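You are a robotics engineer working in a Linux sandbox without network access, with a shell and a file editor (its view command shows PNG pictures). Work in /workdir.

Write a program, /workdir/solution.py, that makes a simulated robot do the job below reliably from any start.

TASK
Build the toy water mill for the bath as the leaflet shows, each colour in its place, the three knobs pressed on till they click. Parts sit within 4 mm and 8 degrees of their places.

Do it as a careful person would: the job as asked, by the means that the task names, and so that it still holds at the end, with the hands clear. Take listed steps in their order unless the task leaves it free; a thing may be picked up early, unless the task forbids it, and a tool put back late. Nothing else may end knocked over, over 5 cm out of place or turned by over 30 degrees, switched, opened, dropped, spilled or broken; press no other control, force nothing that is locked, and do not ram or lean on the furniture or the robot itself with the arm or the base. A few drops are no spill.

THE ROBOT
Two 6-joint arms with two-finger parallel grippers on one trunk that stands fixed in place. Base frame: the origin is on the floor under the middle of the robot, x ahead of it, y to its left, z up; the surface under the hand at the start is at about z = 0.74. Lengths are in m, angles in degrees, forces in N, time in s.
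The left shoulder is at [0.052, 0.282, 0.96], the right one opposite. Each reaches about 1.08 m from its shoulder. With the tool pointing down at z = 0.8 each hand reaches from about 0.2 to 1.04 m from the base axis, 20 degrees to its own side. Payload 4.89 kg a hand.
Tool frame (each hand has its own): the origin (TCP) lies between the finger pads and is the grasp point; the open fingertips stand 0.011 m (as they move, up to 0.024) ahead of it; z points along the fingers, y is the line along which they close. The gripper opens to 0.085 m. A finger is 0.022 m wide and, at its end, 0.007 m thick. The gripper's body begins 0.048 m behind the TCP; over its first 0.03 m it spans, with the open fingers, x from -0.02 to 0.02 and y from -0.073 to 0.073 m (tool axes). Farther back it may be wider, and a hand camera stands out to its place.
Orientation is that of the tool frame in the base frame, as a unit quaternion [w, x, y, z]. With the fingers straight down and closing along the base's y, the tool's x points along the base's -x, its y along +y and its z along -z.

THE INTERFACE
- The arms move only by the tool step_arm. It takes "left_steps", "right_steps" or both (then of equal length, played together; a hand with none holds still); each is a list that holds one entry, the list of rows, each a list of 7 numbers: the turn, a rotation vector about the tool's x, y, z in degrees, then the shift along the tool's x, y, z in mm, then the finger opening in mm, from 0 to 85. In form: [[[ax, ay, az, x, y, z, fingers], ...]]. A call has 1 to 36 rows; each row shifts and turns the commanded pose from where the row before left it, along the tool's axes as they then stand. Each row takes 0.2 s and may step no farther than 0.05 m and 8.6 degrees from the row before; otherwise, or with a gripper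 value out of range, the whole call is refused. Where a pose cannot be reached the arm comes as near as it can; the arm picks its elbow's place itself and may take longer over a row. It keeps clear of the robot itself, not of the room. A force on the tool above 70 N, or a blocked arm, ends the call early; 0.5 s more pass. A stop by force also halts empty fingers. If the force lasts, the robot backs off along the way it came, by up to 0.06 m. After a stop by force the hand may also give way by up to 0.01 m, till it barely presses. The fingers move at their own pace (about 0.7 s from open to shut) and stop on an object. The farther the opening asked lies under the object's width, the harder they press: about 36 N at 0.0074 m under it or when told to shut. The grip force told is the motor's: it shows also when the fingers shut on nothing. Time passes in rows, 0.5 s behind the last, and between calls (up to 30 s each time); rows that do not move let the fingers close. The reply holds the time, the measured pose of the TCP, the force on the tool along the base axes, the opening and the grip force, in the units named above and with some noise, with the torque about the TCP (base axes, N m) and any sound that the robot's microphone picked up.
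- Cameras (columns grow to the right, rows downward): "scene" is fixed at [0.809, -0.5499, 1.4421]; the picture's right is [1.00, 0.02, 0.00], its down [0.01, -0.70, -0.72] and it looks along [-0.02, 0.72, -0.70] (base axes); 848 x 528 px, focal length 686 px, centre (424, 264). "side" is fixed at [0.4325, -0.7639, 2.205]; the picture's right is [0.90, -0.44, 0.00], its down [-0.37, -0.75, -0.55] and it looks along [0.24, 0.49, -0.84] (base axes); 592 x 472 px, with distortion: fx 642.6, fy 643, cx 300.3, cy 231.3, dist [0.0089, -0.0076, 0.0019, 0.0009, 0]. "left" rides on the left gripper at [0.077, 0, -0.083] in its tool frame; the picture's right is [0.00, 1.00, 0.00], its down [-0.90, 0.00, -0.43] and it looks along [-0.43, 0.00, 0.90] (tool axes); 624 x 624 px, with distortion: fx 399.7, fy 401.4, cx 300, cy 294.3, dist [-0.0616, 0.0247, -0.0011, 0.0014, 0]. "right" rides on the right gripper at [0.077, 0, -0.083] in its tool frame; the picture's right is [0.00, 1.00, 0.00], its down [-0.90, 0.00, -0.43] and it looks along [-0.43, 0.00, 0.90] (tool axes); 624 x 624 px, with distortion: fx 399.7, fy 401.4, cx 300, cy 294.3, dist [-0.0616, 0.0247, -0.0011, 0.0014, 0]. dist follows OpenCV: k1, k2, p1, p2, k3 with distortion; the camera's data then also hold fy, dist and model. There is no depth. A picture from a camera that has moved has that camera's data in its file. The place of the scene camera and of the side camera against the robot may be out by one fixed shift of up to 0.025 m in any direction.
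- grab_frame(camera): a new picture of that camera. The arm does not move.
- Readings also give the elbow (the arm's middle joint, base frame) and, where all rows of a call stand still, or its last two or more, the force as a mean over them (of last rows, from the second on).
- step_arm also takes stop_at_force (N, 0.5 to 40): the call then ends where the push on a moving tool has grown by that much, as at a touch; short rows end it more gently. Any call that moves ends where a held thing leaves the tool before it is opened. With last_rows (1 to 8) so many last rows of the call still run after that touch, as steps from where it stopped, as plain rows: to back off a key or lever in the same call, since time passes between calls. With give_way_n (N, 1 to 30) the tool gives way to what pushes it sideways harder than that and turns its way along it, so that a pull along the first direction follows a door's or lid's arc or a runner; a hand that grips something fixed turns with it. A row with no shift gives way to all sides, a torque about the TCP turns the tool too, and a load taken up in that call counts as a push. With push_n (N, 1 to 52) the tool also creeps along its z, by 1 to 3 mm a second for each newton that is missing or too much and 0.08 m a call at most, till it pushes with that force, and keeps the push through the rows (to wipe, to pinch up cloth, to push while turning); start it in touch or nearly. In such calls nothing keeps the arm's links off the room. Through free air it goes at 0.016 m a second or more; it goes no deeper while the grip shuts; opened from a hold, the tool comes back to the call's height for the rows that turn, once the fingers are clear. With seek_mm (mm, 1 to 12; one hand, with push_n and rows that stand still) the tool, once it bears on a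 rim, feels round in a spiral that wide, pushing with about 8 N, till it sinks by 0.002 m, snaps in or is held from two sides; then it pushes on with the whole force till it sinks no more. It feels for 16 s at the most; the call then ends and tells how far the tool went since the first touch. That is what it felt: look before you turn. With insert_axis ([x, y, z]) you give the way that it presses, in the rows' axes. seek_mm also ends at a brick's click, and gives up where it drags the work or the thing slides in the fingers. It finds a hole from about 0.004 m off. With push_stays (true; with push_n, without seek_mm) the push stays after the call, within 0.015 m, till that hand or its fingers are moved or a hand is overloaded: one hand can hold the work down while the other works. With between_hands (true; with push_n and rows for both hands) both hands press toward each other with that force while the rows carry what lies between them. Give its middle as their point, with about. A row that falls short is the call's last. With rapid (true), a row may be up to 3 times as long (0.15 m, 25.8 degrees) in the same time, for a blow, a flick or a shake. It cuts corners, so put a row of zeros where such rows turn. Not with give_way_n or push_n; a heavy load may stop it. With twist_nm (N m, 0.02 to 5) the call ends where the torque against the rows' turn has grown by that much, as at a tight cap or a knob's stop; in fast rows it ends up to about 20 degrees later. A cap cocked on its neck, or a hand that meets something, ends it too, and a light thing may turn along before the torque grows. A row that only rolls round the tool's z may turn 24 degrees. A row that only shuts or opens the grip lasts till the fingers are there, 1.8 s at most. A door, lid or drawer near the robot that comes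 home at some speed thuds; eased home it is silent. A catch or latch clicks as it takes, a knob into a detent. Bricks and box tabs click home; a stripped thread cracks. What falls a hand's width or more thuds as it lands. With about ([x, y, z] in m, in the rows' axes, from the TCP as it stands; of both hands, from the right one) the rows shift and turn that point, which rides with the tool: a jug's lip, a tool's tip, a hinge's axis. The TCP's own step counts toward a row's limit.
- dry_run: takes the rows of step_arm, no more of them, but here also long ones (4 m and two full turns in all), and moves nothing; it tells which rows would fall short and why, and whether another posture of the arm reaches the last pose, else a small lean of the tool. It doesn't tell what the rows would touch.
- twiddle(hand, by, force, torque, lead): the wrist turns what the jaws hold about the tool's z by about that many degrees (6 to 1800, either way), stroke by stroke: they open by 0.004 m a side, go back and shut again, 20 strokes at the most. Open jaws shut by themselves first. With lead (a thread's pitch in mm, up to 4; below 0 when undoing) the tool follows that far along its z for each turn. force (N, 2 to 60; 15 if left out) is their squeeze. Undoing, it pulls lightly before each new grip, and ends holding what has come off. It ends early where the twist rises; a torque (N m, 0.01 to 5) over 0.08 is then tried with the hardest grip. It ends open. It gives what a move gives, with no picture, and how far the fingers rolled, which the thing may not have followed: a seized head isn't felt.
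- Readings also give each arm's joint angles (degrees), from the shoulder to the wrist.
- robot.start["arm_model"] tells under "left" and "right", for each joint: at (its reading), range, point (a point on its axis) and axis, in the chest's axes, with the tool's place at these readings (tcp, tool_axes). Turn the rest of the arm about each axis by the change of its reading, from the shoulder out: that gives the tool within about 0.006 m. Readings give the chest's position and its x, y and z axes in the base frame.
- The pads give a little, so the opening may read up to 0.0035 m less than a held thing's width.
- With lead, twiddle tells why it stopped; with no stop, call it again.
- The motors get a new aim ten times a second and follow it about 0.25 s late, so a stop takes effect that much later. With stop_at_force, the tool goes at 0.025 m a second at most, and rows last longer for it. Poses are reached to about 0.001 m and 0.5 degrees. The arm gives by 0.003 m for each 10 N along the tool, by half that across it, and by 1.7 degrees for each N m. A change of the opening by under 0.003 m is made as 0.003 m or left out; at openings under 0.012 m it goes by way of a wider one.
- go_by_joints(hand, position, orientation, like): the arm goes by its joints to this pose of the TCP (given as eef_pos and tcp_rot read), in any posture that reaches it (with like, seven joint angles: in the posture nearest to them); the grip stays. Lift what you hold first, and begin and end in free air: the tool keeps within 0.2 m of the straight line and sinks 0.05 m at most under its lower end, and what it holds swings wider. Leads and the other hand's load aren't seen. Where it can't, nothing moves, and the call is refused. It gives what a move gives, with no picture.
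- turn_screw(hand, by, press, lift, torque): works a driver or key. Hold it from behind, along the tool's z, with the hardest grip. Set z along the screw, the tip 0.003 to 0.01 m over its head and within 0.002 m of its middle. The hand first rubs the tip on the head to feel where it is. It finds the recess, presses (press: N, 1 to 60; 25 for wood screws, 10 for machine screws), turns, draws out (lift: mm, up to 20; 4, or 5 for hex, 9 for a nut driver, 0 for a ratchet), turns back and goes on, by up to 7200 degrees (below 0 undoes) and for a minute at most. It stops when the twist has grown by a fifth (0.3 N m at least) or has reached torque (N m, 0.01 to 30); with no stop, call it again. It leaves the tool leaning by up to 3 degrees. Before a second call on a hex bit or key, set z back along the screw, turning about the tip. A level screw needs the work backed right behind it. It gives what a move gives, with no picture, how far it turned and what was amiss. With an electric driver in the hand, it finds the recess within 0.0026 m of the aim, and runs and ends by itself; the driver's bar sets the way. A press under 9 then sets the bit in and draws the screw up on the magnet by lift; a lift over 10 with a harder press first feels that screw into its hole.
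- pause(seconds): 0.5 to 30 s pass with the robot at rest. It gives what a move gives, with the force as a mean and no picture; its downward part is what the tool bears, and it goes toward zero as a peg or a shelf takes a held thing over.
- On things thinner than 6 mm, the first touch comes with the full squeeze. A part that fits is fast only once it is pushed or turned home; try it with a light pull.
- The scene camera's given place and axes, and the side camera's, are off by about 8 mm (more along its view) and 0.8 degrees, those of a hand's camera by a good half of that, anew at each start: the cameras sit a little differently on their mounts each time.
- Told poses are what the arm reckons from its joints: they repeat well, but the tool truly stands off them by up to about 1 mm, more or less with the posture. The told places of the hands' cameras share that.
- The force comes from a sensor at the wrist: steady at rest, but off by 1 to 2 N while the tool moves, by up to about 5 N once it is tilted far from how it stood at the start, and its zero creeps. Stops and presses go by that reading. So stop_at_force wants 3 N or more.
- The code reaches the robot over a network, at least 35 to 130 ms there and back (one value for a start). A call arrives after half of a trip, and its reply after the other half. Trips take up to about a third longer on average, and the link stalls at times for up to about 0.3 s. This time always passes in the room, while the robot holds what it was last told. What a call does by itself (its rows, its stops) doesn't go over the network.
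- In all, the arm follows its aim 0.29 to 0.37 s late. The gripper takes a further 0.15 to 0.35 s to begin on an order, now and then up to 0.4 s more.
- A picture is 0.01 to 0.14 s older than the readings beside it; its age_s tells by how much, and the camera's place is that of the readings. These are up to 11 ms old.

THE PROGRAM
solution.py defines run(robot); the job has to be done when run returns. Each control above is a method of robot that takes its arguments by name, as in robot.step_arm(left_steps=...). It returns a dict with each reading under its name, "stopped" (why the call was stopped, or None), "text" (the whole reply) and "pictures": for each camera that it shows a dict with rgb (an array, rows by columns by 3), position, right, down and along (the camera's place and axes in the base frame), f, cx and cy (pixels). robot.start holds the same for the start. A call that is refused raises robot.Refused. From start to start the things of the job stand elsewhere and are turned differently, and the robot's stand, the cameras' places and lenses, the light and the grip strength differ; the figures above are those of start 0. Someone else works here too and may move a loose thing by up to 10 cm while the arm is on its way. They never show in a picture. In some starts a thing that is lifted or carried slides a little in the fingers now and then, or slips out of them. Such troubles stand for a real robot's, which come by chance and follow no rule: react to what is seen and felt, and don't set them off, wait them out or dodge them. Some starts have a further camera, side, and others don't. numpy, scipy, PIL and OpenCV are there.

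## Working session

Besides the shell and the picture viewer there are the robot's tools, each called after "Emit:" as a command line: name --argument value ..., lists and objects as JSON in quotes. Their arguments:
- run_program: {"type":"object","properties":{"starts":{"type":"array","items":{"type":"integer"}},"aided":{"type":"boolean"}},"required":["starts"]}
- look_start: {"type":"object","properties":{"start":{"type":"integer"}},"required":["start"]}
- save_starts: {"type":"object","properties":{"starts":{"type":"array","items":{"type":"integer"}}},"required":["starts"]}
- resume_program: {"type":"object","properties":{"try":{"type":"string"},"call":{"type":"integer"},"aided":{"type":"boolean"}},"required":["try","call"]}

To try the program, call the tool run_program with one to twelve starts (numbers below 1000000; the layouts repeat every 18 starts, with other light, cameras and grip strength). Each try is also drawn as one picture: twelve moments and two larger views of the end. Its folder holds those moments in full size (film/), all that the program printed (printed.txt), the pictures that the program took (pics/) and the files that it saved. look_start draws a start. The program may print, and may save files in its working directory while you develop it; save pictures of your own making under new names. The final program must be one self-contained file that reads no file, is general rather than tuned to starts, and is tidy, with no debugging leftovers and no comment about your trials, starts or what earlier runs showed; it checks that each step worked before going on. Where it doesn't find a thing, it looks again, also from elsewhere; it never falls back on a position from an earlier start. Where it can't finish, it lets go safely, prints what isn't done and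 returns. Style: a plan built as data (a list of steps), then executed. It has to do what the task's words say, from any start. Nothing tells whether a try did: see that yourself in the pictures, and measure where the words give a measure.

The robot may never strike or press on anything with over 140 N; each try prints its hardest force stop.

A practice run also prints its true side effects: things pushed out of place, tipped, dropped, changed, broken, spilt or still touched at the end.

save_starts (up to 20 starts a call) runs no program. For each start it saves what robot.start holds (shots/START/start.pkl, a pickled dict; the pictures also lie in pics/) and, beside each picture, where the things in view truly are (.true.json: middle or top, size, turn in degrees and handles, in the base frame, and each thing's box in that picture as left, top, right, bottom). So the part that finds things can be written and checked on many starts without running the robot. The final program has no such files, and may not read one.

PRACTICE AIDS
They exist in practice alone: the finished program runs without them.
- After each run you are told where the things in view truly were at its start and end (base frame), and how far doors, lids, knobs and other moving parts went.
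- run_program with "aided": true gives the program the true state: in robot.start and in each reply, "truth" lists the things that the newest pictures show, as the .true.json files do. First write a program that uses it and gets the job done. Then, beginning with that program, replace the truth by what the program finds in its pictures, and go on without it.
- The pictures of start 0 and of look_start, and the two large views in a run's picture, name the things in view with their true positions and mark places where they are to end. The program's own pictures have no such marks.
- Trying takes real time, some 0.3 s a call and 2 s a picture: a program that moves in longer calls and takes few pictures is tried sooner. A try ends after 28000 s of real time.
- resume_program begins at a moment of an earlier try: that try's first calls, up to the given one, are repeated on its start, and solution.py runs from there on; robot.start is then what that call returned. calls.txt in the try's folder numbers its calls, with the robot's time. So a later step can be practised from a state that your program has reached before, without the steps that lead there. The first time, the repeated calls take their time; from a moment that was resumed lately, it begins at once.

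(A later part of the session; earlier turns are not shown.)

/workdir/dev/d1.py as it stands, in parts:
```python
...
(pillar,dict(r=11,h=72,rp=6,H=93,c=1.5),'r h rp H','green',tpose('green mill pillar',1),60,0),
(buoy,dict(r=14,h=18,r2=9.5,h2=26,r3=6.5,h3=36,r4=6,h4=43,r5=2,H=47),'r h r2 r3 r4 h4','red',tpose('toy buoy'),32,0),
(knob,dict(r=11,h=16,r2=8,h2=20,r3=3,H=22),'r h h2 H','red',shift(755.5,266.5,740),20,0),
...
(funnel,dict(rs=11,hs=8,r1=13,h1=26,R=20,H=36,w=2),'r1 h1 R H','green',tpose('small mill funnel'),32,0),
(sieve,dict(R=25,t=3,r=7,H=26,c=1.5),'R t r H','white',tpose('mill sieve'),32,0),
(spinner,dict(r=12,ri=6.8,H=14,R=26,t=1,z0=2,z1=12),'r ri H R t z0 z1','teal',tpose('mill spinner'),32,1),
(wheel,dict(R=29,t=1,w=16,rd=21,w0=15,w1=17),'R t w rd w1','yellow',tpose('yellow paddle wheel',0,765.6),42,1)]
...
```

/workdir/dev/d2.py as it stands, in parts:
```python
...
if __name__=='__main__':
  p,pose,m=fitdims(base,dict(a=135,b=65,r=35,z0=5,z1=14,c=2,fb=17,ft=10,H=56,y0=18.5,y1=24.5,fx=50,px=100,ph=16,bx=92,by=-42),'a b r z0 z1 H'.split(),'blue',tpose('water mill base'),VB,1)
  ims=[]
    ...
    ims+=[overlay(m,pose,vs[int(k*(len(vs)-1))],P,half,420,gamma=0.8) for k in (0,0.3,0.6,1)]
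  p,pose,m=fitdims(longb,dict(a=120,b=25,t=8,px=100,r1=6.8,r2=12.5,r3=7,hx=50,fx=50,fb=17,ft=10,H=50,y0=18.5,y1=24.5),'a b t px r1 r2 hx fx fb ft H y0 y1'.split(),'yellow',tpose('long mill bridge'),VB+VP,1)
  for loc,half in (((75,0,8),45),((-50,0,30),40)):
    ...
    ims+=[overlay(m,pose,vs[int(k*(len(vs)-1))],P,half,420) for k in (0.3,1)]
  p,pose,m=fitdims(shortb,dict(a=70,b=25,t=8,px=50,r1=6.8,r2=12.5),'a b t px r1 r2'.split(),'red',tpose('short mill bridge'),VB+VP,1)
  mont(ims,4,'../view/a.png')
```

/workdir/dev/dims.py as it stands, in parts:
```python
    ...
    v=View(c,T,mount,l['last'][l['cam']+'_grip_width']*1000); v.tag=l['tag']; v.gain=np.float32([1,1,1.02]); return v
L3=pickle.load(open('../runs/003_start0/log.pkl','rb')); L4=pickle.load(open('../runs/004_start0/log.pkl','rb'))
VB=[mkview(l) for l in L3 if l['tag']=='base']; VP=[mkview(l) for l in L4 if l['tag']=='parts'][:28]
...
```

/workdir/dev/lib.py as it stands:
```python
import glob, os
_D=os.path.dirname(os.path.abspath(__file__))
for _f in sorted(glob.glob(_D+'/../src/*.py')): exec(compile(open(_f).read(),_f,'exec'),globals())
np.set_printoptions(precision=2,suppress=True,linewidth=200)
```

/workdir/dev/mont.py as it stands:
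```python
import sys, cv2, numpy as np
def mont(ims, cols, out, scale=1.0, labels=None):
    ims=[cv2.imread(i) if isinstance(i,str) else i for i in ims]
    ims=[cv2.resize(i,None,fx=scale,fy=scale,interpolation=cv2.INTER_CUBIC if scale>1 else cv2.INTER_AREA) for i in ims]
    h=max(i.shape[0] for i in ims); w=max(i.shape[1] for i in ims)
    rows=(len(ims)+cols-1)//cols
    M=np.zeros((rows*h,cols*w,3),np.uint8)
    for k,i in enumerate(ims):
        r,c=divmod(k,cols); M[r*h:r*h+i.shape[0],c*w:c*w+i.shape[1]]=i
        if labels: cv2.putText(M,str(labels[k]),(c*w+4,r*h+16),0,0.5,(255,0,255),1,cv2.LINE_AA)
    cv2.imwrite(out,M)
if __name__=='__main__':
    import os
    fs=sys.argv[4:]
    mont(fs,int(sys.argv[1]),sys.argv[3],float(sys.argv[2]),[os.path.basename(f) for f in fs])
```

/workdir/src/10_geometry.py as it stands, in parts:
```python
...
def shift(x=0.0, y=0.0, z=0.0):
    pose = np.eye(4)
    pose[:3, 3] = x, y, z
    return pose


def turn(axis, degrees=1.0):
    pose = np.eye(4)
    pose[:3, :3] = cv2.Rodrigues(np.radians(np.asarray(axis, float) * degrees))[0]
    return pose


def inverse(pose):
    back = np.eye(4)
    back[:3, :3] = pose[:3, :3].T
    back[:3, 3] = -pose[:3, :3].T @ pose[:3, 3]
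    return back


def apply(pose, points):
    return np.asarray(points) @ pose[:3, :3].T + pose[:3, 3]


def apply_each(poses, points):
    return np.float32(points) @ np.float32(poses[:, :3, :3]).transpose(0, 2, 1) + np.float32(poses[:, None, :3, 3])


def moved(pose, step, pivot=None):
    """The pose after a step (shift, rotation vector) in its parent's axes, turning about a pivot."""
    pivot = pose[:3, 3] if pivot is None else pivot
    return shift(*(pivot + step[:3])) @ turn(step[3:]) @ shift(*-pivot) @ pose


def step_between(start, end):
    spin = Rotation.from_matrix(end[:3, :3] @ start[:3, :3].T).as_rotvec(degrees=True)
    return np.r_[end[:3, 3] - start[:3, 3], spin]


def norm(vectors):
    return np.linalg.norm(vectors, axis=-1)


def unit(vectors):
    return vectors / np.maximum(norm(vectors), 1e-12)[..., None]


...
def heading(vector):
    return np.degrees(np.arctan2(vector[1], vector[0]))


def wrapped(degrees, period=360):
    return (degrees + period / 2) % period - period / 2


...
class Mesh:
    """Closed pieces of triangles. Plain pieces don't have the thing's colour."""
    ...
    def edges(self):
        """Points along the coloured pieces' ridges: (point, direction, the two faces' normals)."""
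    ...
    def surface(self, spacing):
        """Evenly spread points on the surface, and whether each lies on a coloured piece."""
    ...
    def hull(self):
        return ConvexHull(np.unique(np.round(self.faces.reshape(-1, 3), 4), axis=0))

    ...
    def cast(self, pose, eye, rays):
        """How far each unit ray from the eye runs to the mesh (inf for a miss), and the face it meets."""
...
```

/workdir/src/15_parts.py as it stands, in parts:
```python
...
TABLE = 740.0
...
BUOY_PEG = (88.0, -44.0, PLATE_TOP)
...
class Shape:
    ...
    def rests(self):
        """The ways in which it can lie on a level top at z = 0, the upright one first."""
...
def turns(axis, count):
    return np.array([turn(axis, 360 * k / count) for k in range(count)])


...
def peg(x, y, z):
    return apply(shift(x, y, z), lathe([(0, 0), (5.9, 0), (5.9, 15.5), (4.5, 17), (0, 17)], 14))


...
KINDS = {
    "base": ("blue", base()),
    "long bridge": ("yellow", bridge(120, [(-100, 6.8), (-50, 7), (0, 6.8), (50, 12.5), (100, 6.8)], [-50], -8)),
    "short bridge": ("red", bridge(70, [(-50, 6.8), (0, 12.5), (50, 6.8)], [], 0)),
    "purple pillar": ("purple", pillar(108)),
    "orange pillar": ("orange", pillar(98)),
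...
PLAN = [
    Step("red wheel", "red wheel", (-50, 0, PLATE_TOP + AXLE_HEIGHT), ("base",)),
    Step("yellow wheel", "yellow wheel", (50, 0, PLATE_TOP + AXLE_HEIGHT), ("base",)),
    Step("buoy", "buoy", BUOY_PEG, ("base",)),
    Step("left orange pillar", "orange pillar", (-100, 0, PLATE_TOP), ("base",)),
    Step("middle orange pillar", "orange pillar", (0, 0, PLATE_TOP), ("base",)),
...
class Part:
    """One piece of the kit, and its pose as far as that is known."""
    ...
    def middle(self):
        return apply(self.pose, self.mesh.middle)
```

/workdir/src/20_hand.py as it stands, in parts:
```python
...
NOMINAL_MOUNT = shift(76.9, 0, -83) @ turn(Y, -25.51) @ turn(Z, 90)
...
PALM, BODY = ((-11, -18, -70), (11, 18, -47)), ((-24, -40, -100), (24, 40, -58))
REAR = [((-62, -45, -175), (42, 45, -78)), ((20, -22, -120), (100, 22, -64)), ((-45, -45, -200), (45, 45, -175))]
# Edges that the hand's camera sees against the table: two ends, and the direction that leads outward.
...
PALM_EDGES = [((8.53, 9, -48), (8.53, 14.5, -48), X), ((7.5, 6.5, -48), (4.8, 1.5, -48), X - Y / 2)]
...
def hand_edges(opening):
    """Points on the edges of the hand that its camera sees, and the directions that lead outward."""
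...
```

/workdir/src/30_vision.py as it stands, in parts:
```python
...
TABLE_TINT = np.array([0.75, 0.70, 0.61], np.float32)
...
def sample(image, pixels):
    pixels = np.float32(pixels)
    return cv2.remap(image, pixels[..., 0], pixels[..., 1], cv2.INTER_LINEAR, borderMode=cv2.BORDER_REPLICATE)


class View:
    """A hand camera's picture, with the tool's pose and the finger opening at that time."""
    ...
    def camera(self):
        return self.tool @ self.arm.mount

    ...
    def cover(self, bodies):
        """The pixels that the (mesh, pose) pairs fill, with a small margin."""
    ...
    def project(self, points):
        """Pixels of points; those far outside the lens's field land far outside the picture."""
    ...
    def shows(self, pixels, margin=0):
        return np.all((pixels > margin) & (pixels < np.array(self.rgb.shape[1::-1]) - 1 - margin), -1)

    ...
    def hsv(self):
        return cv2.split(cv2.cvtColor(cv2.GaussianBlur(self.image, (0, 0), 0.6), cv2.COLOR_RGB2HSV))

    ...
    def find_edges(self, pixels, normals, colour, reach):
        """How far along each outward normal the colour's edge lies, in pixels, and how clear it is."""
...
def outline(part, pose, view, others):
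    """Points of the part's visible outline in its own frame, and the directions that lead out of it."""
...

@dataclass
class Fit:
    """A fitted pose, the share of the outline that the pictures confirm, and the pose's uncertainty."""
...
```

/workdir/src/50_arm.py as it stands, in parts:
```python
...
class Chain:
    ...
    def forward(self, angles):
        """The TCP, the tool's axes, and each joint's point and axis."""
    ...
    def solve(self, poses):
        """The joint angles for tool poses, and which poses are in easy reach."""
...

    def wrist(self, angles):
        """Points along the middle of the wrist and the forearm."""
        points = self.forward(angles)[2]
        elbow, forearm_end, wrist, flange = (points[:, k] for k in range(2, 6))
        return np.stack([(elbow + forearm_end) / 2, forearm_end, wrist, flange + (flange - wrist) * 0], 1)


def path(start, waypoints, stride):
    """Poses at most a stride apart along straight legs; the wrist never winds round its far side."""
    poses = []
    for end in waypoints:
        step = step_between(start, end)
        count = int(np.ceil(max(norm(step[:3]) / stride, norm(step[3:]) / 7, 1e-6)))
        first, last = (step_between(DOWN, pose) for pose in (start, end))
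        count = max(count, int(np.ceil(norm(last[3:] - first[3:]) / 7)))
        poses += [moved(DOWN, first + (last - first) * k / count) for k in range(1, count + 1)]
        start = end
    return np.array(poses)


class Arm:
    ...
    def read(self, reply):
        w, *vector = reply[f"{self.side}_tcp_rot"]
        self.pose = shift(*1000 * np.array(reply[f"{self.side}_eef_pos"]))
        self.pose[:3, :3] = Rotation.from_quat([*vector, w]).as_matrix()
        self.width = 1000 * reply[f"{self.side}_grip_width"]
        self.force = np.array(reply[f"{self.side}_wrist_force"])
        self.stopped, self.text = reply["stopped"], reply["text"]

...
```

View /workdir/view/a.png

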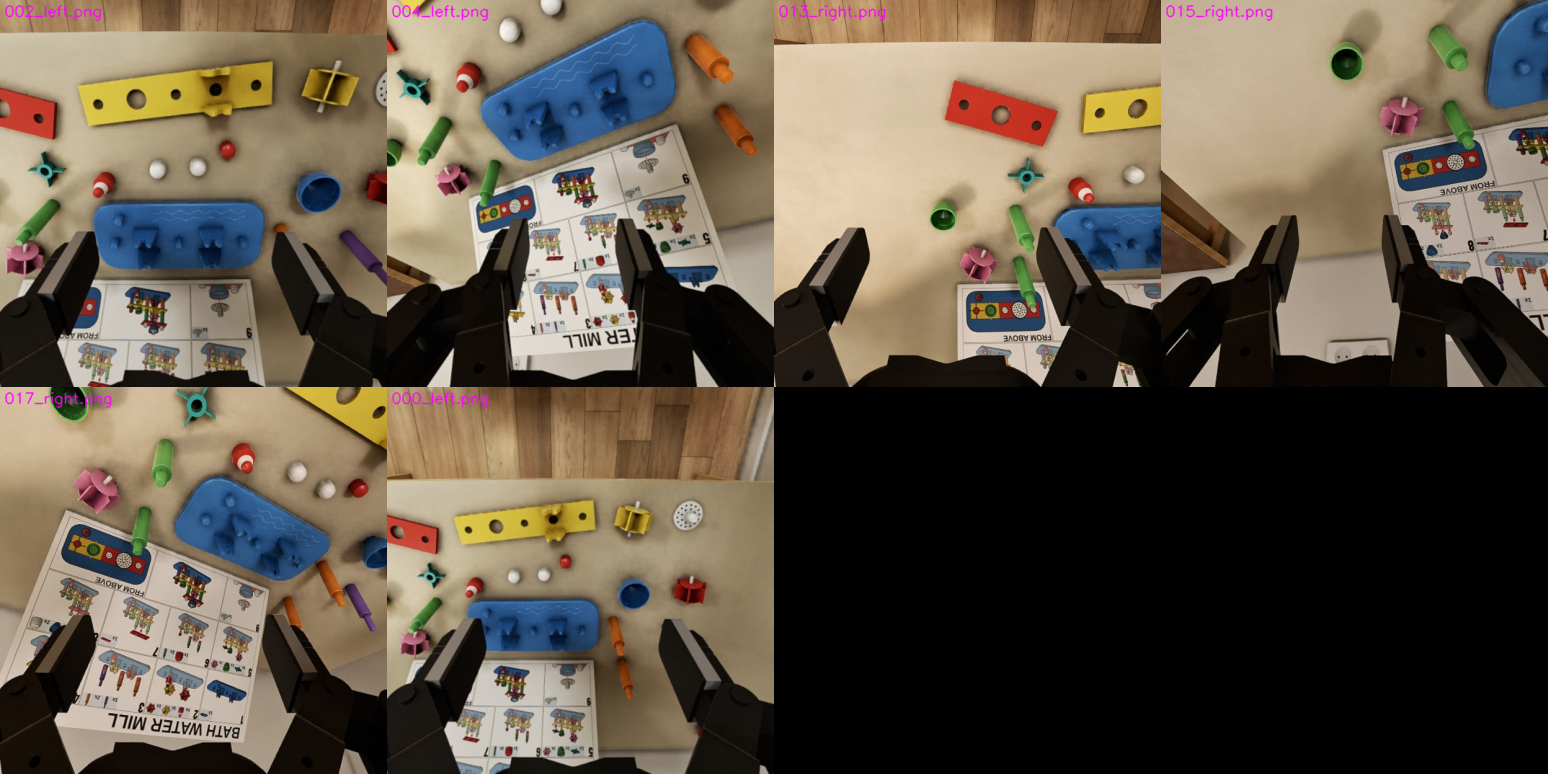

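```bash
cd /workdir; python3 - <<'E'
p='/workdir/src/50_arm.py'
s=open(p).read()
old=s[s.index('    def wrist(self'):s.index('def path(')]
new='''    def wrist(self, angles):
        """Points along the middle of the forearm and the wrist."""
        elbow, forearm_end, wrist = self.forward(angles)[2].transpose(1, 0, 2)[2:5]
        return np.stack([(elbow + forearm_end) / 2, forearm_end, wrist], 1)


'''
s=s.replace(old,new)
open(p,'w').write(s)
p='/workdir/src/20_hand.py'
s=open(p).read()
s=s.replace("((-45, -45, -200), (45, 45, -175))]","((-55, -55, -300), (55, 55, -175))]")
open(p,'w').write(s)
E
cat > src/40_search.py <<'E'


# ---------------------------------------------------------------------------------------------
# Calibrating a hand's camera, and finding a part on the table.
# ---------------------------------------------------------------------------------------------

AREA_CORNER, AREA_CELLS, CELL = np.array([560.0, -380.0]), (200, 350), 3.0
ON_TABLE = (8, 8, 0.01, 0.01, 0.01, 8)


def balance_colours(arm, views):
    """Sets the camera's gains so that the table has its usual tint."""
    spots = np.mgrid[640:960:4, -250:550:4, TABLE:TABLE + 1].reshape(3, -1).T
    shades = []
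    for view in views:
        pixels = view.project(spots)
        columns, rows = np.int32(pixels[view.shows(pixels)]).T
        shades.append(view.rgb[rows, columns][~view.cover(view.hand)[rows, columns]] / 255)
    shades = np.vstack(shades)
    usual = np.median(shades, 0)
    alike = norm(unit(shades) - unit(usual)) < 0.06
    arm.gain = np.float32(TABLE_TINT / np.median(shades[alike], 0))


def calibrate_mount(arm, views, parts=()):
    """Finds how the camera sits on the hand, from the hand's own edges and those of known parts."""
    def trace():
        for view in views:
            yield view, "dark", *hand_edges(view.opening), view.tool
            for part in parts:
                yield view, part.colour, *outline(part, part.pose, view, parts), part.pose

    for reach in (3, 2.5) if parts else (30, 16, 8, 4, 2.5):
        rows = []
        for view, colour, points, out, pose in trace():
            pull, gaps, clearness = measure_edges(view, colour, apply(pose, points), out @ pose[:3, :3].T, reach)
            pull, lever = pull @ view.tool[:3, :3], apply(inverse(view.tool) @ pose, points) - arm.mount[:3, 3]
            weight = 1.0 if colour == "dark" else 0.15
            rows.append(np.c_[-pull, -np.radians(np.cross(lever, pull)), gaps, weight * clearness])
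        change = robust_step(np.vstack(rows), step_between(NOMINAL_MOUNT, arm.mount), (3, 3, 3, 0.1, 0.1, 0.1), reach)[0]
        arm.mount = moved(arm.mount, change)


def occupancy(views, colour, others, heights):
    """For each height above each cell of the table, how surely the pictures show the colour there."""
    total = np.zeros((len(heights), *AREA_CELLS, 2), np.float32)
    for view in views:
        share = view.colour(colour).copy()
        same = [(other.mesh, other.pose) for other in others if other.colour == colour]
        rest = [(other.mesh, other.pose) for other in others if other.colour != colour]
        share = np.where(view.cover(same), 0.5, np.maximum(share, 0.45 * view.cover(rest)))
        seen = ~view.cover(view.hand)
        image = cv2.undistort(np.float32(np.dstack([share * seen, seen])), view.lens, view.distortion)
        lens = view.lens @ inverse(view.camera)[:3]
        for layer, z in zip(total, heights):
            grid = lens @ [[0, CELL, AREA_CORNER[0]], [CELL, 0, AREA_CORNER[1]], [0, 0, TABLE + z], [0, 0, 1]]
            layer += cv2.warpPerspective(image, grid, AREA_CELLS[::-1], flags=cv2.INTER_LINEAR | cv2.WARP_INVERSE_MAP)
    return (total[..., 0] + 0.01) / (total[..., 1] + 0.025)


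@lru_cache(maxsize=None)
def probes(mesh):
    """Points on a body's coloured surface, and points of a shell around it."""
    points, coloured = mesh.surface(max(3, round(mesh.radius / 9)))
    random = np.random.default_rng(0)
    cloud = random.uniform(mesh.low - 8, mesh.high + 8, (6000, 3))
    outside = (cloud @ mesh.hull.equations[:, :3].T + mesh.hull.equations[:, 3]).max(1)
    return random.permutation(points[coloured])[:220], cloud[(outside > 3.5) & (outside < 7)][:220]


def guesses(part, views, others, rests, floor=0.0):
    """The poses at which the part best explains the colours in the pictures, the best first."""
    inside, shell = probes(part.mesh)
    top = max(apply(rest, shell)[:, 2].max() for rest in rests)
    volume = occupancy(views, part.colour, others, floor + np.arange(0, top + CELL, CELL))
    margin = int(part.mesh.radius / CELL) + 5
    cells = np.argwhere(cv2.dilate(volume.max(0), np.ones((7, 7))) > 0.7)
    volume = np.pad(volume, [(0, 0), (margin, margin), (margin, margin)], constant_values=0.3)
    strides = np.array(volume.strides) // volume.itemsize

    def mean(at, points):
        offsets = np.int64(np.round(points[points[:, 2] > -1][:, [2, 0, 1]] / CELL)) @ strides
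        return volume.ravel()[((at + margin) @ strides[1:])[:, None] + offsets].mean(1)

    found = []
    for rest in rests:
        still = part.shape.turned and abs(rest[2, 2]) > 0.99
        for spin in turns(Z, 1 if still else int(np.clip(1.3 * part.mesh.radius, 24, 120))):
            pose = spin @ rest
            likely = cells[mean(cells, apply(pose, inside[:10])) > 0.55]
            scores = mean(likely, apply(pose, inside)) - mean(likely, apply(pose, shell))
            for k in np.argsort(-scores)[:150 if still else 12]:
                found.append((scores[k], shift(*(AREA_CORNER + CELL * likely[k]), TABLE + floor) @ pose))
    best = []
    for score, pose in sorted(found, key=lambda entry: -entry[0]):
        if len(best) == 5 or score < 0.12:
            break
        if all(mismatch(part.shape, pose, other) > 4 + 0.2 * part.mesh.radius for _, other in best):
            best.append((score, pose))
    return best


def mismatch(shape, pose, other):
    """How far two poses of a shape lie apart, at its worst corner and but for its symmetry."""
    corners = np.array(list(itertools.product(*zip(shape.mesh.low, shape.mesh.high))))
    return norm(apply_each(pose @ shape.twins, corners) - apply(other, corners)).max(1).min()
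E
python3 - <<'E'
p='/workdir/src/30_vision.py'
s=open(p).read()
old=s[s.index('@dataclass\nclass Fit'):]
new='''def measure_edges(view, colour, points, out, reach):
    """For points on edges: pixels moved outward per mm of shift, the gap to the picture's edge, its clearness."""
    if not len(points):
        return np.zeros((0, 3)), np.zeros(0), np.zeros(0)
    pixels = view.project(points)
    rate = np.stack([view.project(points + 0.05 * axis) - pixels for axis in (X, Y, Z)], -1) / 0.05
    normals = unit(np.einsum("nij,nj->ni", rate, out))
    return np.einsum("ni,nij->nj", normals, rate), *view.find_edges(pixels, normals, colour, reach)


def robust_step(rows, so_far, freedom, reach):
    """Solves rows of (six slopes, gap, weight) with stray rows discounted. Gives the step and the residues."""
    slopes, gaps, trust = rows[:, :6], rows[:, 6], rows[:, 7]
    prior, change = np.diag(np.asarray(freedom, float) ** -2), np.zeros(6)
    for scale in np.geomspace(reach, max(0.6, reach / 6), 8):
        weights = trust / (1 + ((gaps - slopes @ change) / scale) ** 2) ** 2 / 2
        information = slopes.T * weights @ slopes + prior
        change = np.linalg.solve(information, slopes.T * weights @ gaps - prior @ so_far)
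    return change, gaps - slopes @ change, np.sqrt(np.diag(np.linalg.inv(information)))


@dataclass
class Fit:
    """A fitted pose, the share and number of outline points that the pictures confirm, and the uncertainty."""
    pose: np.ndarray
    support: float
    count: int
    spread: np.ndarray


def fit_part(part, pose, views, others, freedom, reaches=(10, 5, 2.5), axes=np.eye(3)):
    """Moves a pose till the part's outline lies on the pictures' edges.

    freedom holds the expected errors of the given pose: three shifts and three turns about the part's middle.
    """
    others = [other for other in others if other is not part]
    start, pivot, step = pose, apply(pose, part.mesh.middle), np.zeros(6)
    for reach in reaches:
        rows = []
        for view in views:
            points, out = outline(part, pose, view, others)
            points, out = apply(pose, points), out @ pose[:3, :3].T
            pull, gaps, clearness = measure_edges(view, part.colour, points, out, reach)
            twist = np.radians(np.cross(points - apply(pose, part.mesh.middle), pull))
            rows.append(np.c_[pull @ axes, twist @ axes, gaps, clearness])
        rows = np.vstack(rows)
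        change, residues, spread = robust_step(rows, step, freedom, reach)
        step = step + change
        pose = moved(start, np.r_[axes @ step[:3], axes @ step[3:]], pivot)
    count = int(np.sum((rows[:, 7] > 0.2) & (np.abs(residues) < 1.5)))
    return Fit(pose, count / max(len(rows), 1), count, spread)
'''
s=s.replace(old,new)
open(p,'w').write(s)
E
cat > dev/sv.py <<'E'
from lib import *
import pickle,json,time,sys
from types import SimpleNamespace as NS
from mont import mont
NAMES={'water mill base':'base','long mill bridge':'long bridge','short mill bridge':'short bridge','mill spinner':'spinner','mill sieve':'sieve','toy buoy':'buoy'}
def kind_of(n): return NAMES.get(n) or n.replace(' mill','').replace(' paddle','')
def truth_of(start):
    T={}
    for f in ('scene','side','left','right'):
        try: th=json.load(open('../shots/%d/pics/000_%s.true.json'%(start%18,f)))['things']
        except FileNotFoundError: continue
        for t in th:
            k=kind_of(t['name']); e=(np.array(t['centre'])*1000,t['yaw'])
            if all(norm(e[0]-o[0])>5 for o in T.get(k,[])): T.setdefault(k,[]).append(e)
    return T
def load(d):
    arms={s:NS(mount=NOMINAL_MOUNT,gain=np.ones(3,np.float32),side=s) for s in ('left','right')}; V=[]
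    for l in pickle.load(open(d+'/log.pkl','rb')):
        c=l['pic']; T=l['pose'].copy(); T[:3,:3]=Rotation.from_matrix(np.array([c['right'],c['down'],c['along']]).T@NOMINAL_MOUNT[:3,:3].T).as_matrix()
        V.append(View(c,T,arms[l['side']],l['width']))
    return arms,V
if __name__=='__main__':
  for n in map(int,sys.argv[1:]):
    arms,V=load('../runs/006_start%d'%n); T=truth_of(n); t=time.time()
    for s,a in arms.items():
        vs=[v for v in V if v.arm is a]; balance_colours(a,vs); calibrate_mount(a,vs); print(n,s,a.gain,step_between(NOMINAL_MOUNT,a.mount))
    print('t %.1f'%(time.time()-t)); known=[]
    for kind in KINDS:
      for _ in range(max(1,sum(s.kind==kind for s in PLAN))):
        p=Part(kind); t=time.time(); G=guesses(p,V,known,p.shape.rests[:1]); t1=time.time()
        F=[fit_part(p,g,V,known,ON_TABLE,(6,4,2.5)) for _,g in G[:3]]
        p.pose=F[0].pose; known.append(p)
        e=min((p.middle-c for c,y in T.get(kind,[(p.middle,0)])),key=norm)[:2]
        print('%-14s'%kind,e,' | '.join('%.2f %.2f %d'%(s,f.support,f.count) for (s,_),f in zip(G,F)),'t %.1f %.1f'%(t1-t,time.time()-t1))
    for it in range(3):
        for s,a in arms.items(): calibrate_mount(a,[v for v in V if v.arm is a],known)
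        for p in known: p.pose=fit_part(p,p.pose,V,known,ON_TABLE,(2.5,)).pose
        print([step_between(NOMINAL_MOUNT,a.mount) for a in arms.values()])
E
cd dev; python3 sv.py 1
```

```text
1 left [1.23 1.29 1.43] [ 0.92  0.2   0.12 -0.06  0.13 -0.06]
1 right [1.05 1.11 1.22] [ 1.91  3.68 -4.02 -0.11  0.04  0.06]
t 0.2
base           [-0.65 -0.01] 0.34 0.94 1004 | 0.33 0.94 1008 | 0.31 0.48 522 t 0.4 0.3
long bridge    [-0.06 -0.4 ] 0.55 0.73 403 | 0.51 0.94 504 | 0.41 0.39 212 t 0.3 0.1
short bridge   [-0.83 -0.13] 0.47 0.99 221 | 0.33 0.95 221 | 0.32 0.18 50 t 0.3 0.1
purple pillar  [-0.09 -0.35] 0.39 1.00 287 | 0.13 1.00 281 t 0.5 0.1
orange pillar  [-0.27 -0.29] 0.45 0.99 227 | 0.45 1.00 213 | 0.22 1.00 206 t 0.4 0.1
orange pillar  [ 0.09 -0.81] 0.45 1.00 213 | 0.22 1.00 206 | 0.21 1.00 205 t 0.4 0.1
green pillar   [-0.49 -0.62] 0.47 0.99 351 | 0.41 0.99 272 | 0.22 0.99 271 t 0.4 0.1
green pillar   [-0.13 -0.77] 0.41 0.99 272 | 0.22 0.99 271 | 0.21 0.12 21 t 0.4 0.1
red wheel      [ 0.56 -0.57] 0.61 0.97 115 | 0.60 0.97 118 | 0.57 0.19 23 t 0.3 0.1
yellow wheel   [0.1  0.12] 0.56 0.95 56 | 0.50 0.92 54 | 0.46 0.26 9 t 0.3 0.1
pink wheel     [ 0.3  -0.78] 0.54 0.89 156 | 0.52 0.91 157 | 0.52 0.32 50 t 0.3 0.1
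large funnel   [ 0.41 -0.19] 0.42 1.00 149 | 0.26 0.94 145 | 0.17 0.94 135 t 0.3 0.1
small funnel   [-0.49 -0.65] 0.49 0.95 108 | 0.28 0.97 107 | 0.21 0.12 15 t 0.3 0.1
buoy           [-0.7  -0.32] 0.47 0.96 178 | 0.24 0.24 36 | 0.18 0.36 52 t 0.3 0.1
spinner        [-0.02 -0.23] 0.62 0.86 175 | 0.52 0.86 172 | 0.52 0.86 176 t 0.3 0.1
sieve          [0.09 0.4 ] 0.40 1.00 59 | 0.37 0.18 2 | 0.32 1.00 57 t 0.3 0.1
red knob       [0. 0.] 0.50 1.00 104 | 0.29 0.99 104 | 0.20 0.32 36 t 0.3 0.1
white knob     [0. 0.] 0.52 0.87 124 | 0.50 0.81 90 | 0.28 0.15 5 t 0.3 0.1
white knob     [0. 0.] 0.50 0.81 90 | 0.28 0.15 5 | 0.28 0.11 4 t 0.3 0.1
[array([ 0.93,  0.21,  0.13, -0.07,  0.12, -0.06]), array([ 1.91,  3.68, -4.02, -0.11,  0.04,  0.05])]
[array([ 0.93,  0.21,  0.13, -0.07,  0.12, -0.06]), array([ 1.91,  3.68, -4.02, -0.11,  0.04,  0.05])]
[array([ 0.93,  0.21,  0.13, -0.07,  0.12, -0.06]), array([ 1.91,  3.68, -4.02, -0.11,  0.04,  0.05])]
```

```bash
cd /workdir/dev; sed -i 's/(3, 3, 3, 0.1, 0.1, 0.1)/(3, 3, 3, 0.25, 0.25, 0.25)/' ../src/40_search.py; python3 sv.py 2 3 4 5 6 | awk '/^[0-9] |^\[/ {print; next} /^t /{next} {sub(/ t [0-9. ]*$/,""); print}' | cut -c1-80 | awk '{a[NR]=$0} END{for(i=1;i<=NR;i++) print a[i]}' > /tmp/o.txt; grep -E '^[0-9] |^\[' /tmp/o.txt | cut -c1-75 | awk 'NR%5<3||1' | grep -v '^\[' ; grep '^\[' /tmp/o.txt | awk 'NR%3==0'; grep -vE '^[0-9] |^\[' /tmp/o.txt | sort -s -k1,2 | awk '{printf "%s\n",$0}' | grep -E 'base|long|wheel|white|sieve|spinner'
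```

```text
2 left [1.05 1.02 1.  ] [-6.25 -0.94 12.25  0.08 -0.07 -0.06]
2 right [0.88 0.86 0.85] [-0.98 -2.38 -1.85  0.21  0.4  -0.02]
3 left [1.08 1.12 1.21] [ 0.06  1.64 -3.6   0.02  0.33 -0.16]
3 right [1.09 1.09 1.14] [ 2.8   3.78 -3.87  0.13  0.2  -0.06]
4 left [1.01 1.   1.02] [-0.62  7.2   2.13 -0.27 -0.15  0.3 ]
4 right [0.91 0.91 0.96] [ 0.47  1.53 -3.71 -0.26 -0.23  0.24]
5 left [1.27 1.3  1.43] [-2.29 -0.7   7.49 -0.16  0.06  0.28]
5 right [1.03 1.03 1.1 ] [-4.06  0.99  1.66  0.24  0.32 -0.02]
6 left [1.03 1.04 1.08] [ 1.78 -0.37 -7.25 -0.44  0.45  0.5 ]
6 right [0.99 0.99 1.02] [ 0.73  1.06 -0.32 -0.03  0.38  0.3 ]
[array([-6.25, -0.94, 12.25,  0.08, -0.08, -0.06]), array([-0.97, -2.38, -1.85, 
[array([ 0.07,  1.64, -3.57,  0.02,  0.33, -0.16]), array([ 2.8 ,  3.77, -3.87, 
[array([-0.63,  7.2 ,  2.13, -0.26, -0.15,  0.3 ]), array([ 0.47,  1.53, -3.71, 
[array([-2.3 , -0.71,  7.48, -0.16,  0.06,  0.28]), array([-4.05,  0.97,  1.67, 
[array([ 1.79, -0.37, -7.24, -0.44,  0.44,  0.5 ]), array([ 0.73,  1.06, -0.32, 
base           [ 0.37 -0.94] 0.34 0.83 919 | 0.31 0.83 927 | 0.30 0.56 619
base           [-0.46 -0.37] 0.34 0.97 1069 | 0.32 0.97 1071 | 0.31 0.63 716
base           [-1.17  0.29] 0.34 0.99 1061 | 0.31 0.99 1057 | 0.31 0.55 586
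base           [-2.45  0.39] 0.36 0.96 1046 | 0.33 0.97 1053 | 0.32 0.97 1055
base           [0.   0.99] 0.34 0.78 835 | 0.34 0.78 838 | 0.31 0.37 399
long bridge    [-0.68 -0.56] 0.46 0.74 329 | 0.45 0.91 421 | 0.44 0.23 106
long bridge    [-1.74  0.31] 0.48 0.92 466 | 0.47 0.69 350 | 0.42 0.32 159
long bridge    [-0.83 -0.85] 0.53 0.75 348 | 0.52 0.92 440 | 0.48 0.35 171
long bridge    [ 1.29 -0.07] 0.47 0.83 399 | 0.47 0.59 287 | 0.41 0.27 132
long bridge    [-0.28 -3.42] 0.47 0.36 183 | 0.43 0.25 129 | 0.42 0.77 412
pink wheel     [-0.35 -0.13] 0.58 0.93 157 | 0.56 0.31 42 | 0.54 0.92 156
pink wheel     [-2.17  0.89] 0.52 0.91 147 | 0.52 0.91 146 | 0.52 0.41 47
pink wheel     [-0.9  -0.17] 0.55 0.87 157 | 0.53 0.87 155 | 0.53 0.84 155
pink wheel     [-1.99  0.63] 0.56 0.81 151 | 0.56 0.35 50 | 0.53 0.26 40
pink wheel     [-1.41  0.46] 0.53 0.84 114 | 0.53 0.84 113 | 0.51 0.36 50
red wheel      [-0.88 -1.22] 0.49 0.93 85 | 0.46 0.96 87 | 0.44 0.47 48
red wheel      [-1.4  -0.37] 0.52 0.92 109 | 0.51 0.93 111 | 0.50 0.94 112
red wheel      [-0.73 -1.  ] 0.67 0.97 75 | 0.62 0.96 76 | 0.61 0.24 23
red wheel      [0.61 1.2 ] 0.51 0.80 95 | 0.51 0.79 96 | 0.49 0.45 53
red wheel      [ 0.24 -0.63] 0.47 0.91 81 | 0.47 0.93 86 | 0.45 0.39 35
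sieve          [ 0.01 -0.45] 0.45 1.00 43 | 0.34 1.00 41 | 0.32 1.00 42
sieve          [ 0.1  -0.71] 0.40 1.00 41 | 0.30 1.00 44 | 0.29 1.00 40
sieve          [-0.63 -0.1 ] 0.43 1.00 43 | 0.34 1.00 47 | 0.30 1.00 47
sieve          [-1.3  0.2] 0.47 1.00 86 | 0.34 1.00 85 | 0.33 1.00 88
sieve          [0.8 0.5] 0.39 1.00 67 | 0.32 0.11 9 | 0.30 0.18 14
spinner        [ 0.24 -0.66] 0.66 0.88 192 | 0.59 0.88 192 | 0.52 0.87 192
spinner        [-0.25 -0.1 ] 0.65 0.90 195 | 0.57 0.92 199 | 0.54 0.91 196
spinner        [-0.66 -0.47] 0.62 0.73 119 | 0.57 0.71 110 | 0.52 0.72 115
spinner        [-0.95  0.61] 0.64 0.84 253 | 0.57 0.85 257 | 0.53 0.85 257
spinner        [-1.27 -0.  ] 0.63 0.66 132 | 0.52 0.66 132 | 0.52 0.66 130
white knob     [0. 0.] 0.49 0.69 101 | 0.47 0.75 86 | 0.27 0.60 86
white knob     [0. 0.] 0.47 0.75 86 | 0.21 0.26 21 | 0.20 0.23 23
white knob     [0. 0.] 0.50 0.81 117 | 0.45 0.75 103 | 0.30 0.14 5
white knob     [0. 0.] 0.45 0.74 102 | 0.30 0.14 5 | 0.26 0.15 5
white knob     [0. 0.] 0.51 0.82 123 | 0.47 0.83 80 | 0.30 0.40 33
white knob     [0. 0.] 0.47 0.83 80 | 0.30 0.40 33 | 0.26 0.27 6
white knob     [0. 0.] 0.48 0.56 79 | 0.41 0.51 42 | 0.28 0.52 46
white knob     [0. 0.] 0.41 0.51 42 | 0.28 0.52 46 | 0.28 0.11 4
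white knob     [0. 0.] 0.50 0.64 91 | 0.45 0.66 76 | 0.24 0.71 106
white knob     [0. 0.] 0.45 0.66 76 | 0.21 0.17 13 | 0.19 0.15 17
yellow wheel   [ 0.06 -0.21] 0.61 0.91 53 | 0.56 0.92 54 | 0.54 0.42 21
yellow wheel   [-0.89  0.52] 0.52 0.99 73 | 0.51 0.99 72 | 0.43 0.28 22
yellow wheel   [-1.22 -0.45] 0.60 0.99 76 | 0.52 0.99 74 | 0.52 0.50 39
yellow wheel   [ 1.1  -0.05] 0.52 0.98 81 | 0.49 0.97 76 | 0.47 0.98 79
yellow wheel   [ 0.6  -0.93] 0.54 1.00 67 | 0.51 1.00 66 | 0.44 0.38 30
```

```bash
cd /workdir; python3 - <<'E'
p='/workdir/src/40_search.py'
s=open(p).read()
old=s[s.index('def calibrate_mount'):s.index('def occupancy')]
new='''def calibrate_mount(arm, views):
    """Finds how the camera sits on the hand from the hand's own edges; gives the share of them that fit."""
    for reach in (45, 30, 16, 8, 4, 2.5):
        rows = []
        for view in views:
            points, out = hand_edges(view.opening)
            axes = view.tool[:3, :3]
            pull, gaps, clearness = measure_edges(view, "dark", apply(view.tool, points), out @ axes.T, reach)
            twist = np.radians(np.cross(points - arm.mount[:3, 3], pull @ axes))
            rows.append(np.c_[-pull @ axes, -twist, gaps, clearness])
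        rows, so_far = np.vstack(rows), step_between(NOMINAL_MOUNT, arm.mount)
        change, residues, _ = robust_step(rows, so_far, (4, 4, 6, 0.08, 0.08, 0.08), reach)
        arm.mount = moved(arm.mount, change)
    return np.mean((rows[:, 7] > 0.2) & (np.abs(residues) < 1))


'''
s=s.replace(old,new)
s=s.replace('''def mismatch(''','''def find(part, views, others, rests, floor=0.0):
    """Looks for the part anywhere on the table; gives its fit, or None."""
    def refined(pose):
        return fit_part(part, pose, views, others, ON_TABLE, (12, 6, 2.5))

    def merit(fit):
        return fit.support * np.sqrt(fit.count) * coverage(part, fit.pose, views, others)

    fits = [refined(pose) for _, pose in guesses(part, views, others, rests, floor)]
    if not fits:
        return None
    best = max(fits, key=merit)
    best = max(best, refined(turned_round(part, best.pose)), key=merit)
    return best if confirmed(part, best, views, others) else None


def turned_round(part, pose):
    return moved(pose, np.r_[0, 0, 0, 180 * Z], apply(pose, part.mesh.middle))


def buoy_peg_relief(pose, views):
    """How much the pictures change across the base's buoy peg, were the base at this pose."""
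    points, changes = apply(pose, Mesh([peg(*BUOY_PEG)]).surface(1.5)[0]), []
    for view in views:
        pixels = view.project(points)
        if view.shows(pixels, 3).all() and sample(view.colour("blue"), pixels[None]).mean() > 0.9:
            slopes = np.hypot(*np.gradient(np.log(view.hsv[2] + 0.05)))
            changes.append(sample(slopes, pixels[None]).mean())
    return np.median(changes) if changes else 0.0


def mismatch(''')
open(p,'w').write(s)
p='/workdir/src/30_vision.py'
s=open(p).read()
s+='''

def coverage(part, pose, views, others):
    """The share of the part's unhidden surface that has its colour in the pictures; 0 if none is in view."""
    points, coloured = part.mesh.surface(max(3, round(part.mesh.radius / 9)))
    points, shares = apply(pose, points[coloured]), []
    for view in views:
        eye, pixels = view.camera[:3, 3], view.project(points)
        inside = view.shows(pixels, 2)
        rays, depth = unit(points[inside] - eye), norm(points[inside] - eye)
        bodies = view.hand + [(other.mesh, other.pose) for other in others if other is not part]
        free = part.mesh.cast(pose, eye, rays)[0] > depth - 0.5
        for mesh, place in bodies:
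            free[free] = mesh.cast(place, eye, rays[free])[0] > depth[free] + 0.5
        if free.any():
            shares.append(sample(view.colour(part.colour), pixels[inside][free][None])[0])
    return np.concatenate(shares).mean() if shares else 0.0


def confirmed(part, fit, views, others):
    """Whether the pictures bear a fit out, by its outline and by its colour."""
    return fit.support > 0.4 and fit.count >= 15 and coverage(part, fit.pose, views, others) > 0.55
'''
open(p,'w').write(s)
E
cat > dev/t1.py <<'E'
from sv import *
import lib
for dx in (0,0.08,0.16,-0.08):
  lib.PALM_EDGES[:]=[((8.53+dx, 9, -48), (8.53+dx, 14.5, -48), X), ((7.5+dx, 6.5, -48), (4.8+dx, 1.5, -48), X - Y / 2)]
  E=[];M=[]
  for n in range(1,7):
    arms,V=load('../runs/006_start%d'%n); T=truth_of(n)
    for s,a in arms.items():
        vs=[v for v in V if v.arm is a]; balance_colours(a,vs); sh=calibrate_mount(a,vs); M.append(np.r_[step_between(NOMINAL_MOUNT,a.mount),sh])
        for k in ('green pillar','orange pillar','pink wheel','small funnel','large funnel','buoy','purple pillar','base'):
            for c,y in T[k]:
                p=Part(k); f=fit_part(p,shift(c[0],c[1],TABLE)@turn(Z,y)@p.shape.rests[0],vs,[],ON_TABLE)
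                if f.count>40 and f.support>0.7: E.append(apply(f.pose,p.mesh.middle)[:2]-c[:2])
  E=np.array(E); M=np.array(M); print(dx,len(E),E.mean(0),E.std(0),'rot',M[:,3:6].mean(0),M[:,3:6].std(0),M[:,6].min())
E
cd dev; python3 t1.py; cat > t2.py <<'E'
from sv import *
for n in range(1,7):
    arms,V=load('../runs/006_start%d'%n); T=truth_of(n); t=time.time()
    for s,a in arms.items():
        vs=[v for v in V if v.arm is a]; balance_colours(a,vs); calibrate_mount(a,vs)
    known=[]; o=''
    for kind in KINDS:
      for _ in range(max(1,sum(s.kind==kind for s in PLAN))):
        p=Part(kind); f=find(p,V,known,p.shape.rests[:1])
        if f is None: o+=' %s MISSING'%kind; continue
        p.pose=f.pose; known.append(p)
        c,y=min(T.get(kind,[(p.middle,0)]),key=lambda e:norm(e[0]-p.middle))
        o+=' %s %.1f/%.2f/%.2f'%(kind[:3]+kind[-3:],norm((p.middle-c)[:2]),f.support,coverage(p,p.pose,V,known))
        if kind=='long bridge': o+=' yaw %.1f'%wrapped(heading(p.pose[:,0])-y)
        if kind=='base': o+=' yaw %.1f relief %.3f %.3f'%(wrapped(heading(p.pose[:,0])-y),buoy_peg_relief(p.pose,V),buoy_peg_relief(turned_round(p,p.pose),V))
    print(n,o,'t %.1f'%(time.time()-t))
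E
python3 t2.py
```

```text
0 94 [-0.22 -0.09] [1.63 1.85] rot [-0.03  0.03  0.03] [0.07 0.03 0.07] 0.5711805555555556
0.08 95 [-0.19 -0.12] [1.64 1.85] rot [-0.03  0.02  0.03] [0.07 0.04 0.07] 0.5729166666666666
0.16 95 [-0.17 -0.13] [1.64 1.85] rot [-0.03  0.02  0.03] [0.07 0.04 0.07] 0.5694444444444444
-0.08 94 [-0.22 -0.09] [1.64 1.88] rot [-0.03  0.03  0.03] [0.07 0.03 0.07] 0.5711805555555556
1  basase 0.5/0.94/0.98 yaw -0.1 relief 0.055 0.018 londge 0.5/0.92/0.90 yaw -0.3 shodge 0.8/0.99/0.96 purlar 0.5/1.00/0.74 oralar 1.0/1.00/0.90 oralar 0.4/0.99/0.83 grelar 0.8/0.98/0.94 grelar 0.9/0.99/0.94 redeel 1.1/0.92/0.96 yeleel 0.3/0.93/0.88 pineel 1.0/0.91/0.85 larnel 0.7/1.00/0.91 smanel 1.0/0.95/0.87 buouoy 0.7/0.97/0.86 spiner 0.4/0.87/0.67 sieeve 0.5/1.00/0.94 rednob 0.0/1.00/0.83 whinob 0.0/0.90/0.83 whinob 0.0/0.83/0.78 t 12.1
2  basase 0.3/0.81/0.97 yaw 180.0 relief 0.013 0.054 londge 1.0/0.78/0.89 yaw 0.0 shodge 1.8/0.91/0.98 purlar 1.8/0.86/0.60 oralar 1.6/0.91/0.82 oralar 0.5/0.94/0.78 grelar 0.5/0.77/0.94 grelar 0.9/0.87/0.92 redeel 1.6/0.88/0.89 yeleel 0.2/0.93/0.89 pineel 1.6/0.83/0.84 larnel 0.6/0.85/0.87 smanel 1.3/0.85/0.89 buouoy 0.5/0.80/0.76 spiner 1.5/0.72/0.72 sieeve 0.4/1.00/0.96 rednob 0.0/0.89/0.81 whinob 0.0/0.71/0.75 whinob 0.0/0.63/0.69 t 11.6
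3  basase 1.4/0.94/0.97 yaw 179.7 relief 0.014 0.064 londge 1.0/0.90/0.89 yaw -0.4 shodge 1.3/0.99/0.96 purlar 1.6/0.93/0.69 oralar 0.6/0.90/0.82 oralar 0.7/0.74/0.80 grelar 1.2/0.88/0.94 grelar 1.9/0.98/0.94 redeel 0.2/0.92/0.85 yeleel 0.8/0.92/0.80 pineel 1.8/0.89/0.79 larnel 0.6/0.97/0.83 smanel 0.9/0.95/0.86 buouoy 0.8/0.97/0.83 spiner 0.7/0.87/0.70 sieeve 1.0/1.00/0.95 rednob 0.0/0.93/0.82 whinob 0.0/0.74/0.70 whinob 0.0/0.68/0.71 t 12.0
4  basase 2.3/0.96/0.97 yaw -179.5 relief 0.014 0.057 londge 2.1/0.95/0.88 yaw -0.1 shodge 2.4/0.89/0.94 purlar 2.5/0.88/0.70 oralar 2.3/0.90/0.88 oralar 2.1/0.91/0.81 grelar 1.8/0.96/0.94 grelar 2.5/0.97/0.93 redeel 2.2/0.95/0.93 yeleel 2.1/0.99/0.91 pineel 2.7/0.78/0.82 larnel 1.2/0.91/0.91 smanel 1.3/0.96/0.86 buouoy 1.7/0.96/0.83 spiner 1.5/0.91/0.72 sieeve 1.5/1.00/0.92 rednob 0.0/0.99/0.84 whinob 0.0/0.81/0.80 whinob 0.0/0.84/0.72 t 12.0
5  basase 2.2/0.84/0.96 yaw -0.0 relief 0.059 0.011 londge 1.7/0.62/0.79 yaw 0.4 shodge 1.1/0.83/0.94 purlar 2.6/0.88/0.73 oralar 1.7/0.92/0.89 oralar 0.8/0.70/0.79 grelar 2.0/0.95/0.96 grelar 2.2/0.79/0.96 redeel 1.5/0.76/0.89 yeleel 1.3/0.81/0.81 pineel 1.4/0.80/0.82 larnel 2.0/0.84/0.87 smanel 1.8/0.89/0.85 buouoy 1.4/0.63/0.75 spiner 1.2/0.60/0.65 sieeve 1.1/1.00/0.83 rednob 0.0/0.81/0.81 whinob 0.0/0.67/0.70 whinob 0.0/0.54/0.84 t 11.9
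6  basase 2.4/0.53/0.96 yaw 179.6 relief 0.004 0.056 londge 4.1/0.55/0.76 yaw -1.1 shodge 0.5/0.53/0.87 purlar 3.8/0.59/0.58 oralar 2.6/0.67/0.83 oralar 6.2/0.50/0.73 grelar 1.2/0.85/0.92 grelar 0.9/0.81/0.89 redeel 3.6/0.72/0.88 yeleel 4.6/0.64/0.84 pineel 1.5/0.70/0.79 larnel 3.8/0.78/0.84 smanel 1.0/0.75/0.83 buouoy 0.5/0.74/0.71 spinner MISSING sieeve 3.3/0.92/0.91 rednob 0.0/0.56/0.77 whinob 0.0/0.54/0.65 whinob 0.0/0.41/0.58 t 11.4
```

```bash
cd /workdir/dev; sed -i 's/(4, 4, 6, 0.08, 0.08, 0.08)/(4, 4, 6, 0.5, 0.5, 0.5)/' ../src/40_search.py; sed -i 's/for dx in .*/for dx in (0,0.1,0.2,0.3,-0.1):/' t1.py; python3 t1.py
```

```text
0 97 [-1.04 -0.16] [1.19 0.98] rot [-0.07  0.21  0.11] [0.24 0.29 0.24] 0.5763888888888888
0.1 97 [-0.79 -0.12] [1.1  0.89] rot [-0.07  0.17  0.11] [0.24 0.28 0.24] 0.5746527777777778
0.2 97 [-0.54 -0.1 ] [1.02 0.85] rot [-0.06  0.13  0.11] [0.24 0.28 0.24] 0.5746527777777778
0.3 97 [-0.32 -0.07] [0.95 0.8 ] rot [-0.06  0.09  0.11] [0.24 0.27 0.23] 0.5746527777777778
-0.1 96 [-1.29 -0.19] [1.28 1.09] rot [-0.07  0.26  0.11] [0.24 0.3  0.25] 0.5746527777777778
```

```bash
cd /workdir/dev; cat > t3.py <<'E'
from sv import *
import lib
dx=0.45
lib.PALM_EDGES[:]=[((8.53+dx, 9, -48), (8.53+dx, 14.5, -48), X), ((7.5+dx, 6.5, -48), (4.8+dx, 1.5, -48), X - Y / 2)]
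for n in range(1,7):
    arms,V=load('../runs/006_start%d'%n); T=truth_of(n)
    for s,a in arms.items():
        vs=[v for v in V if v.arm is a]; balance_colours(a,vs); sh=calibrate_mount(a,vs); R=[];C=[]
        for v in vs:
            pts,out=hand_edges(v.opening); pull,g,c=measure_edges(v,'dark',apply(v.tool,pts),out@v.tool[:3,:3].T,3)
            R.append(np.where(c>0.2,g,np.nan).reshape(2,-1,12))
        R=np.array(R); E=[]
        for k in ('green pillar','orange pillar','pink wheel','small funnel','large funnel','buoy','purple pillar','base'):
            for c,y in T[k]:
                p=Part(k); f=fit_part(p,shift(c[0],c[1],TABLE)@turn(Z,y)@p.shape.rests[0],vs,[],ON_TABLE)
                if f.count>40 and f.support>0.7: E.append(apply(f.pose,p.mesh.middle)[:2]-c[:2])
        print(n,s[0],'%.2f'%sh,np.nanmedian(R,axis=(0,1,3)),np.isfinite(R).mean((0,1,3)),step_between(NOMINAL_MOUNT,a.mount),np.mean(E,0),np.std(E,0))
E
python3 t3.py 2>/dev/null
```

```text
1 l 0.93 [-0.11 -0.05 -0.13  0.05 -0.11  0.21] [0.97 1.   0.85 0.93 0.99 0.98] [ 0.82 -0.4   0.28 -0.21  0.19 -0.3 ] [-0.42  0.46] [0.33 0.27]
1 r 0.85 [ 0.04  0.11 -0.13  0.18 -0.27  0.59] [0.96 0.97 0.72 0.96 1.   1.  ] [ 2.04  3.33 -3.72 -0.27 -0.05  0.  ] [0.01 0.63] [0.54 0.76]
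2 l 0.57 [-0.31  0.01 -0.   -0.15 -2.25 -1.03] [0.99 0.88 0.77 0.88 0.01 0.01] [-6.08 -0.98 12.48  0.07 -0.23 -0.07] [ 0.4  -0.47] [0.32 0.44]
2 r 0.93 [-0.32 -0.19 -0.08 -0.26 -0.31  0.65] [0.97 0.96 0.88 0.96 1.   1.  ] [-0.82 -2.12 -1.48  0.29  0.26  0.07] [ 0.3  -0.62] [0.45 0.7 ]
3 l 0.90 [-0.08 -0.04 -0.17  0.04 -0.24  0.69] [1.   0.96 0.72 0.97 0.96 0.98] [ 0.21  1.64 -3.29  0.03  0.22 -0.18] [-1.16  0.3 ] [0.61 0.73]
3 r 0.91 [-0.08 -0.02 -0.08 -0.01 -0.32  0.5 ] [1.   1.   0.88 0.92 1.   1.  ] [ 3.03  4.13 -3.49  0.22  0.03  0.06] [-0.65 -0.08] [0.5  0.53]
4 l 0.85 [ 0.14  0.32  0.01  0.16  0.   -0.1 ] [0.83 0.94 0.82 0.84 0.94 1.  ] [-0.28  7.21  2.55 -0.26 -0.4   0.29] [ 0.35 -0.86] [0.46 0.25]
4 r 0.92 [ 0.21  0.2  -0.05  0.31 -0.51  0.42] [1.   0.82 0.86 0.96 1.   1.  ] [ 0.91  1.54 -3.24 -0.26 -0.52  0.25] [0.93 0.75] [0.29 0.77]
5 l 0.60 [ 0.04  0.13 -0.07  0.29  2.92 -0.36] [0.96 0.97 0.8  0.9  0.01 0.01] [-2.28 -0.56  7.52 -0.13  0.05  0.34] [1.27 0.39] [0.15 0.43]
5 r 0.94 [-0.06 -0.   -0.09  0.09 -0.23  0.34] [0.97 0.96 0.82 1.   1.   1.  ] [-3.85  1.08  2.03  0.28  0.15  0.01] [-1.06  0.49] [0.17 0.33]
6 l 0.75 [-0.06 -0.04 -0.07  0.01 -0.1   1.4 ] [0.91 0.99 0.81 0.89 0.8  0.81] [ 1.96 -0.47 -6.87 -0.5   0.32  0.49] [ 1.21 -0.96] [0.41 0.74]
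6 r 0.97 [-0.02  0.05 -0.09  0.1  -0.13  0.22] [0.99 1.   0.88 0.97 1.   1.  ] [0.93 1.22 0.04 0.   0.21 0.36] [-0.51 -0.14] [0.41 0.38]
```

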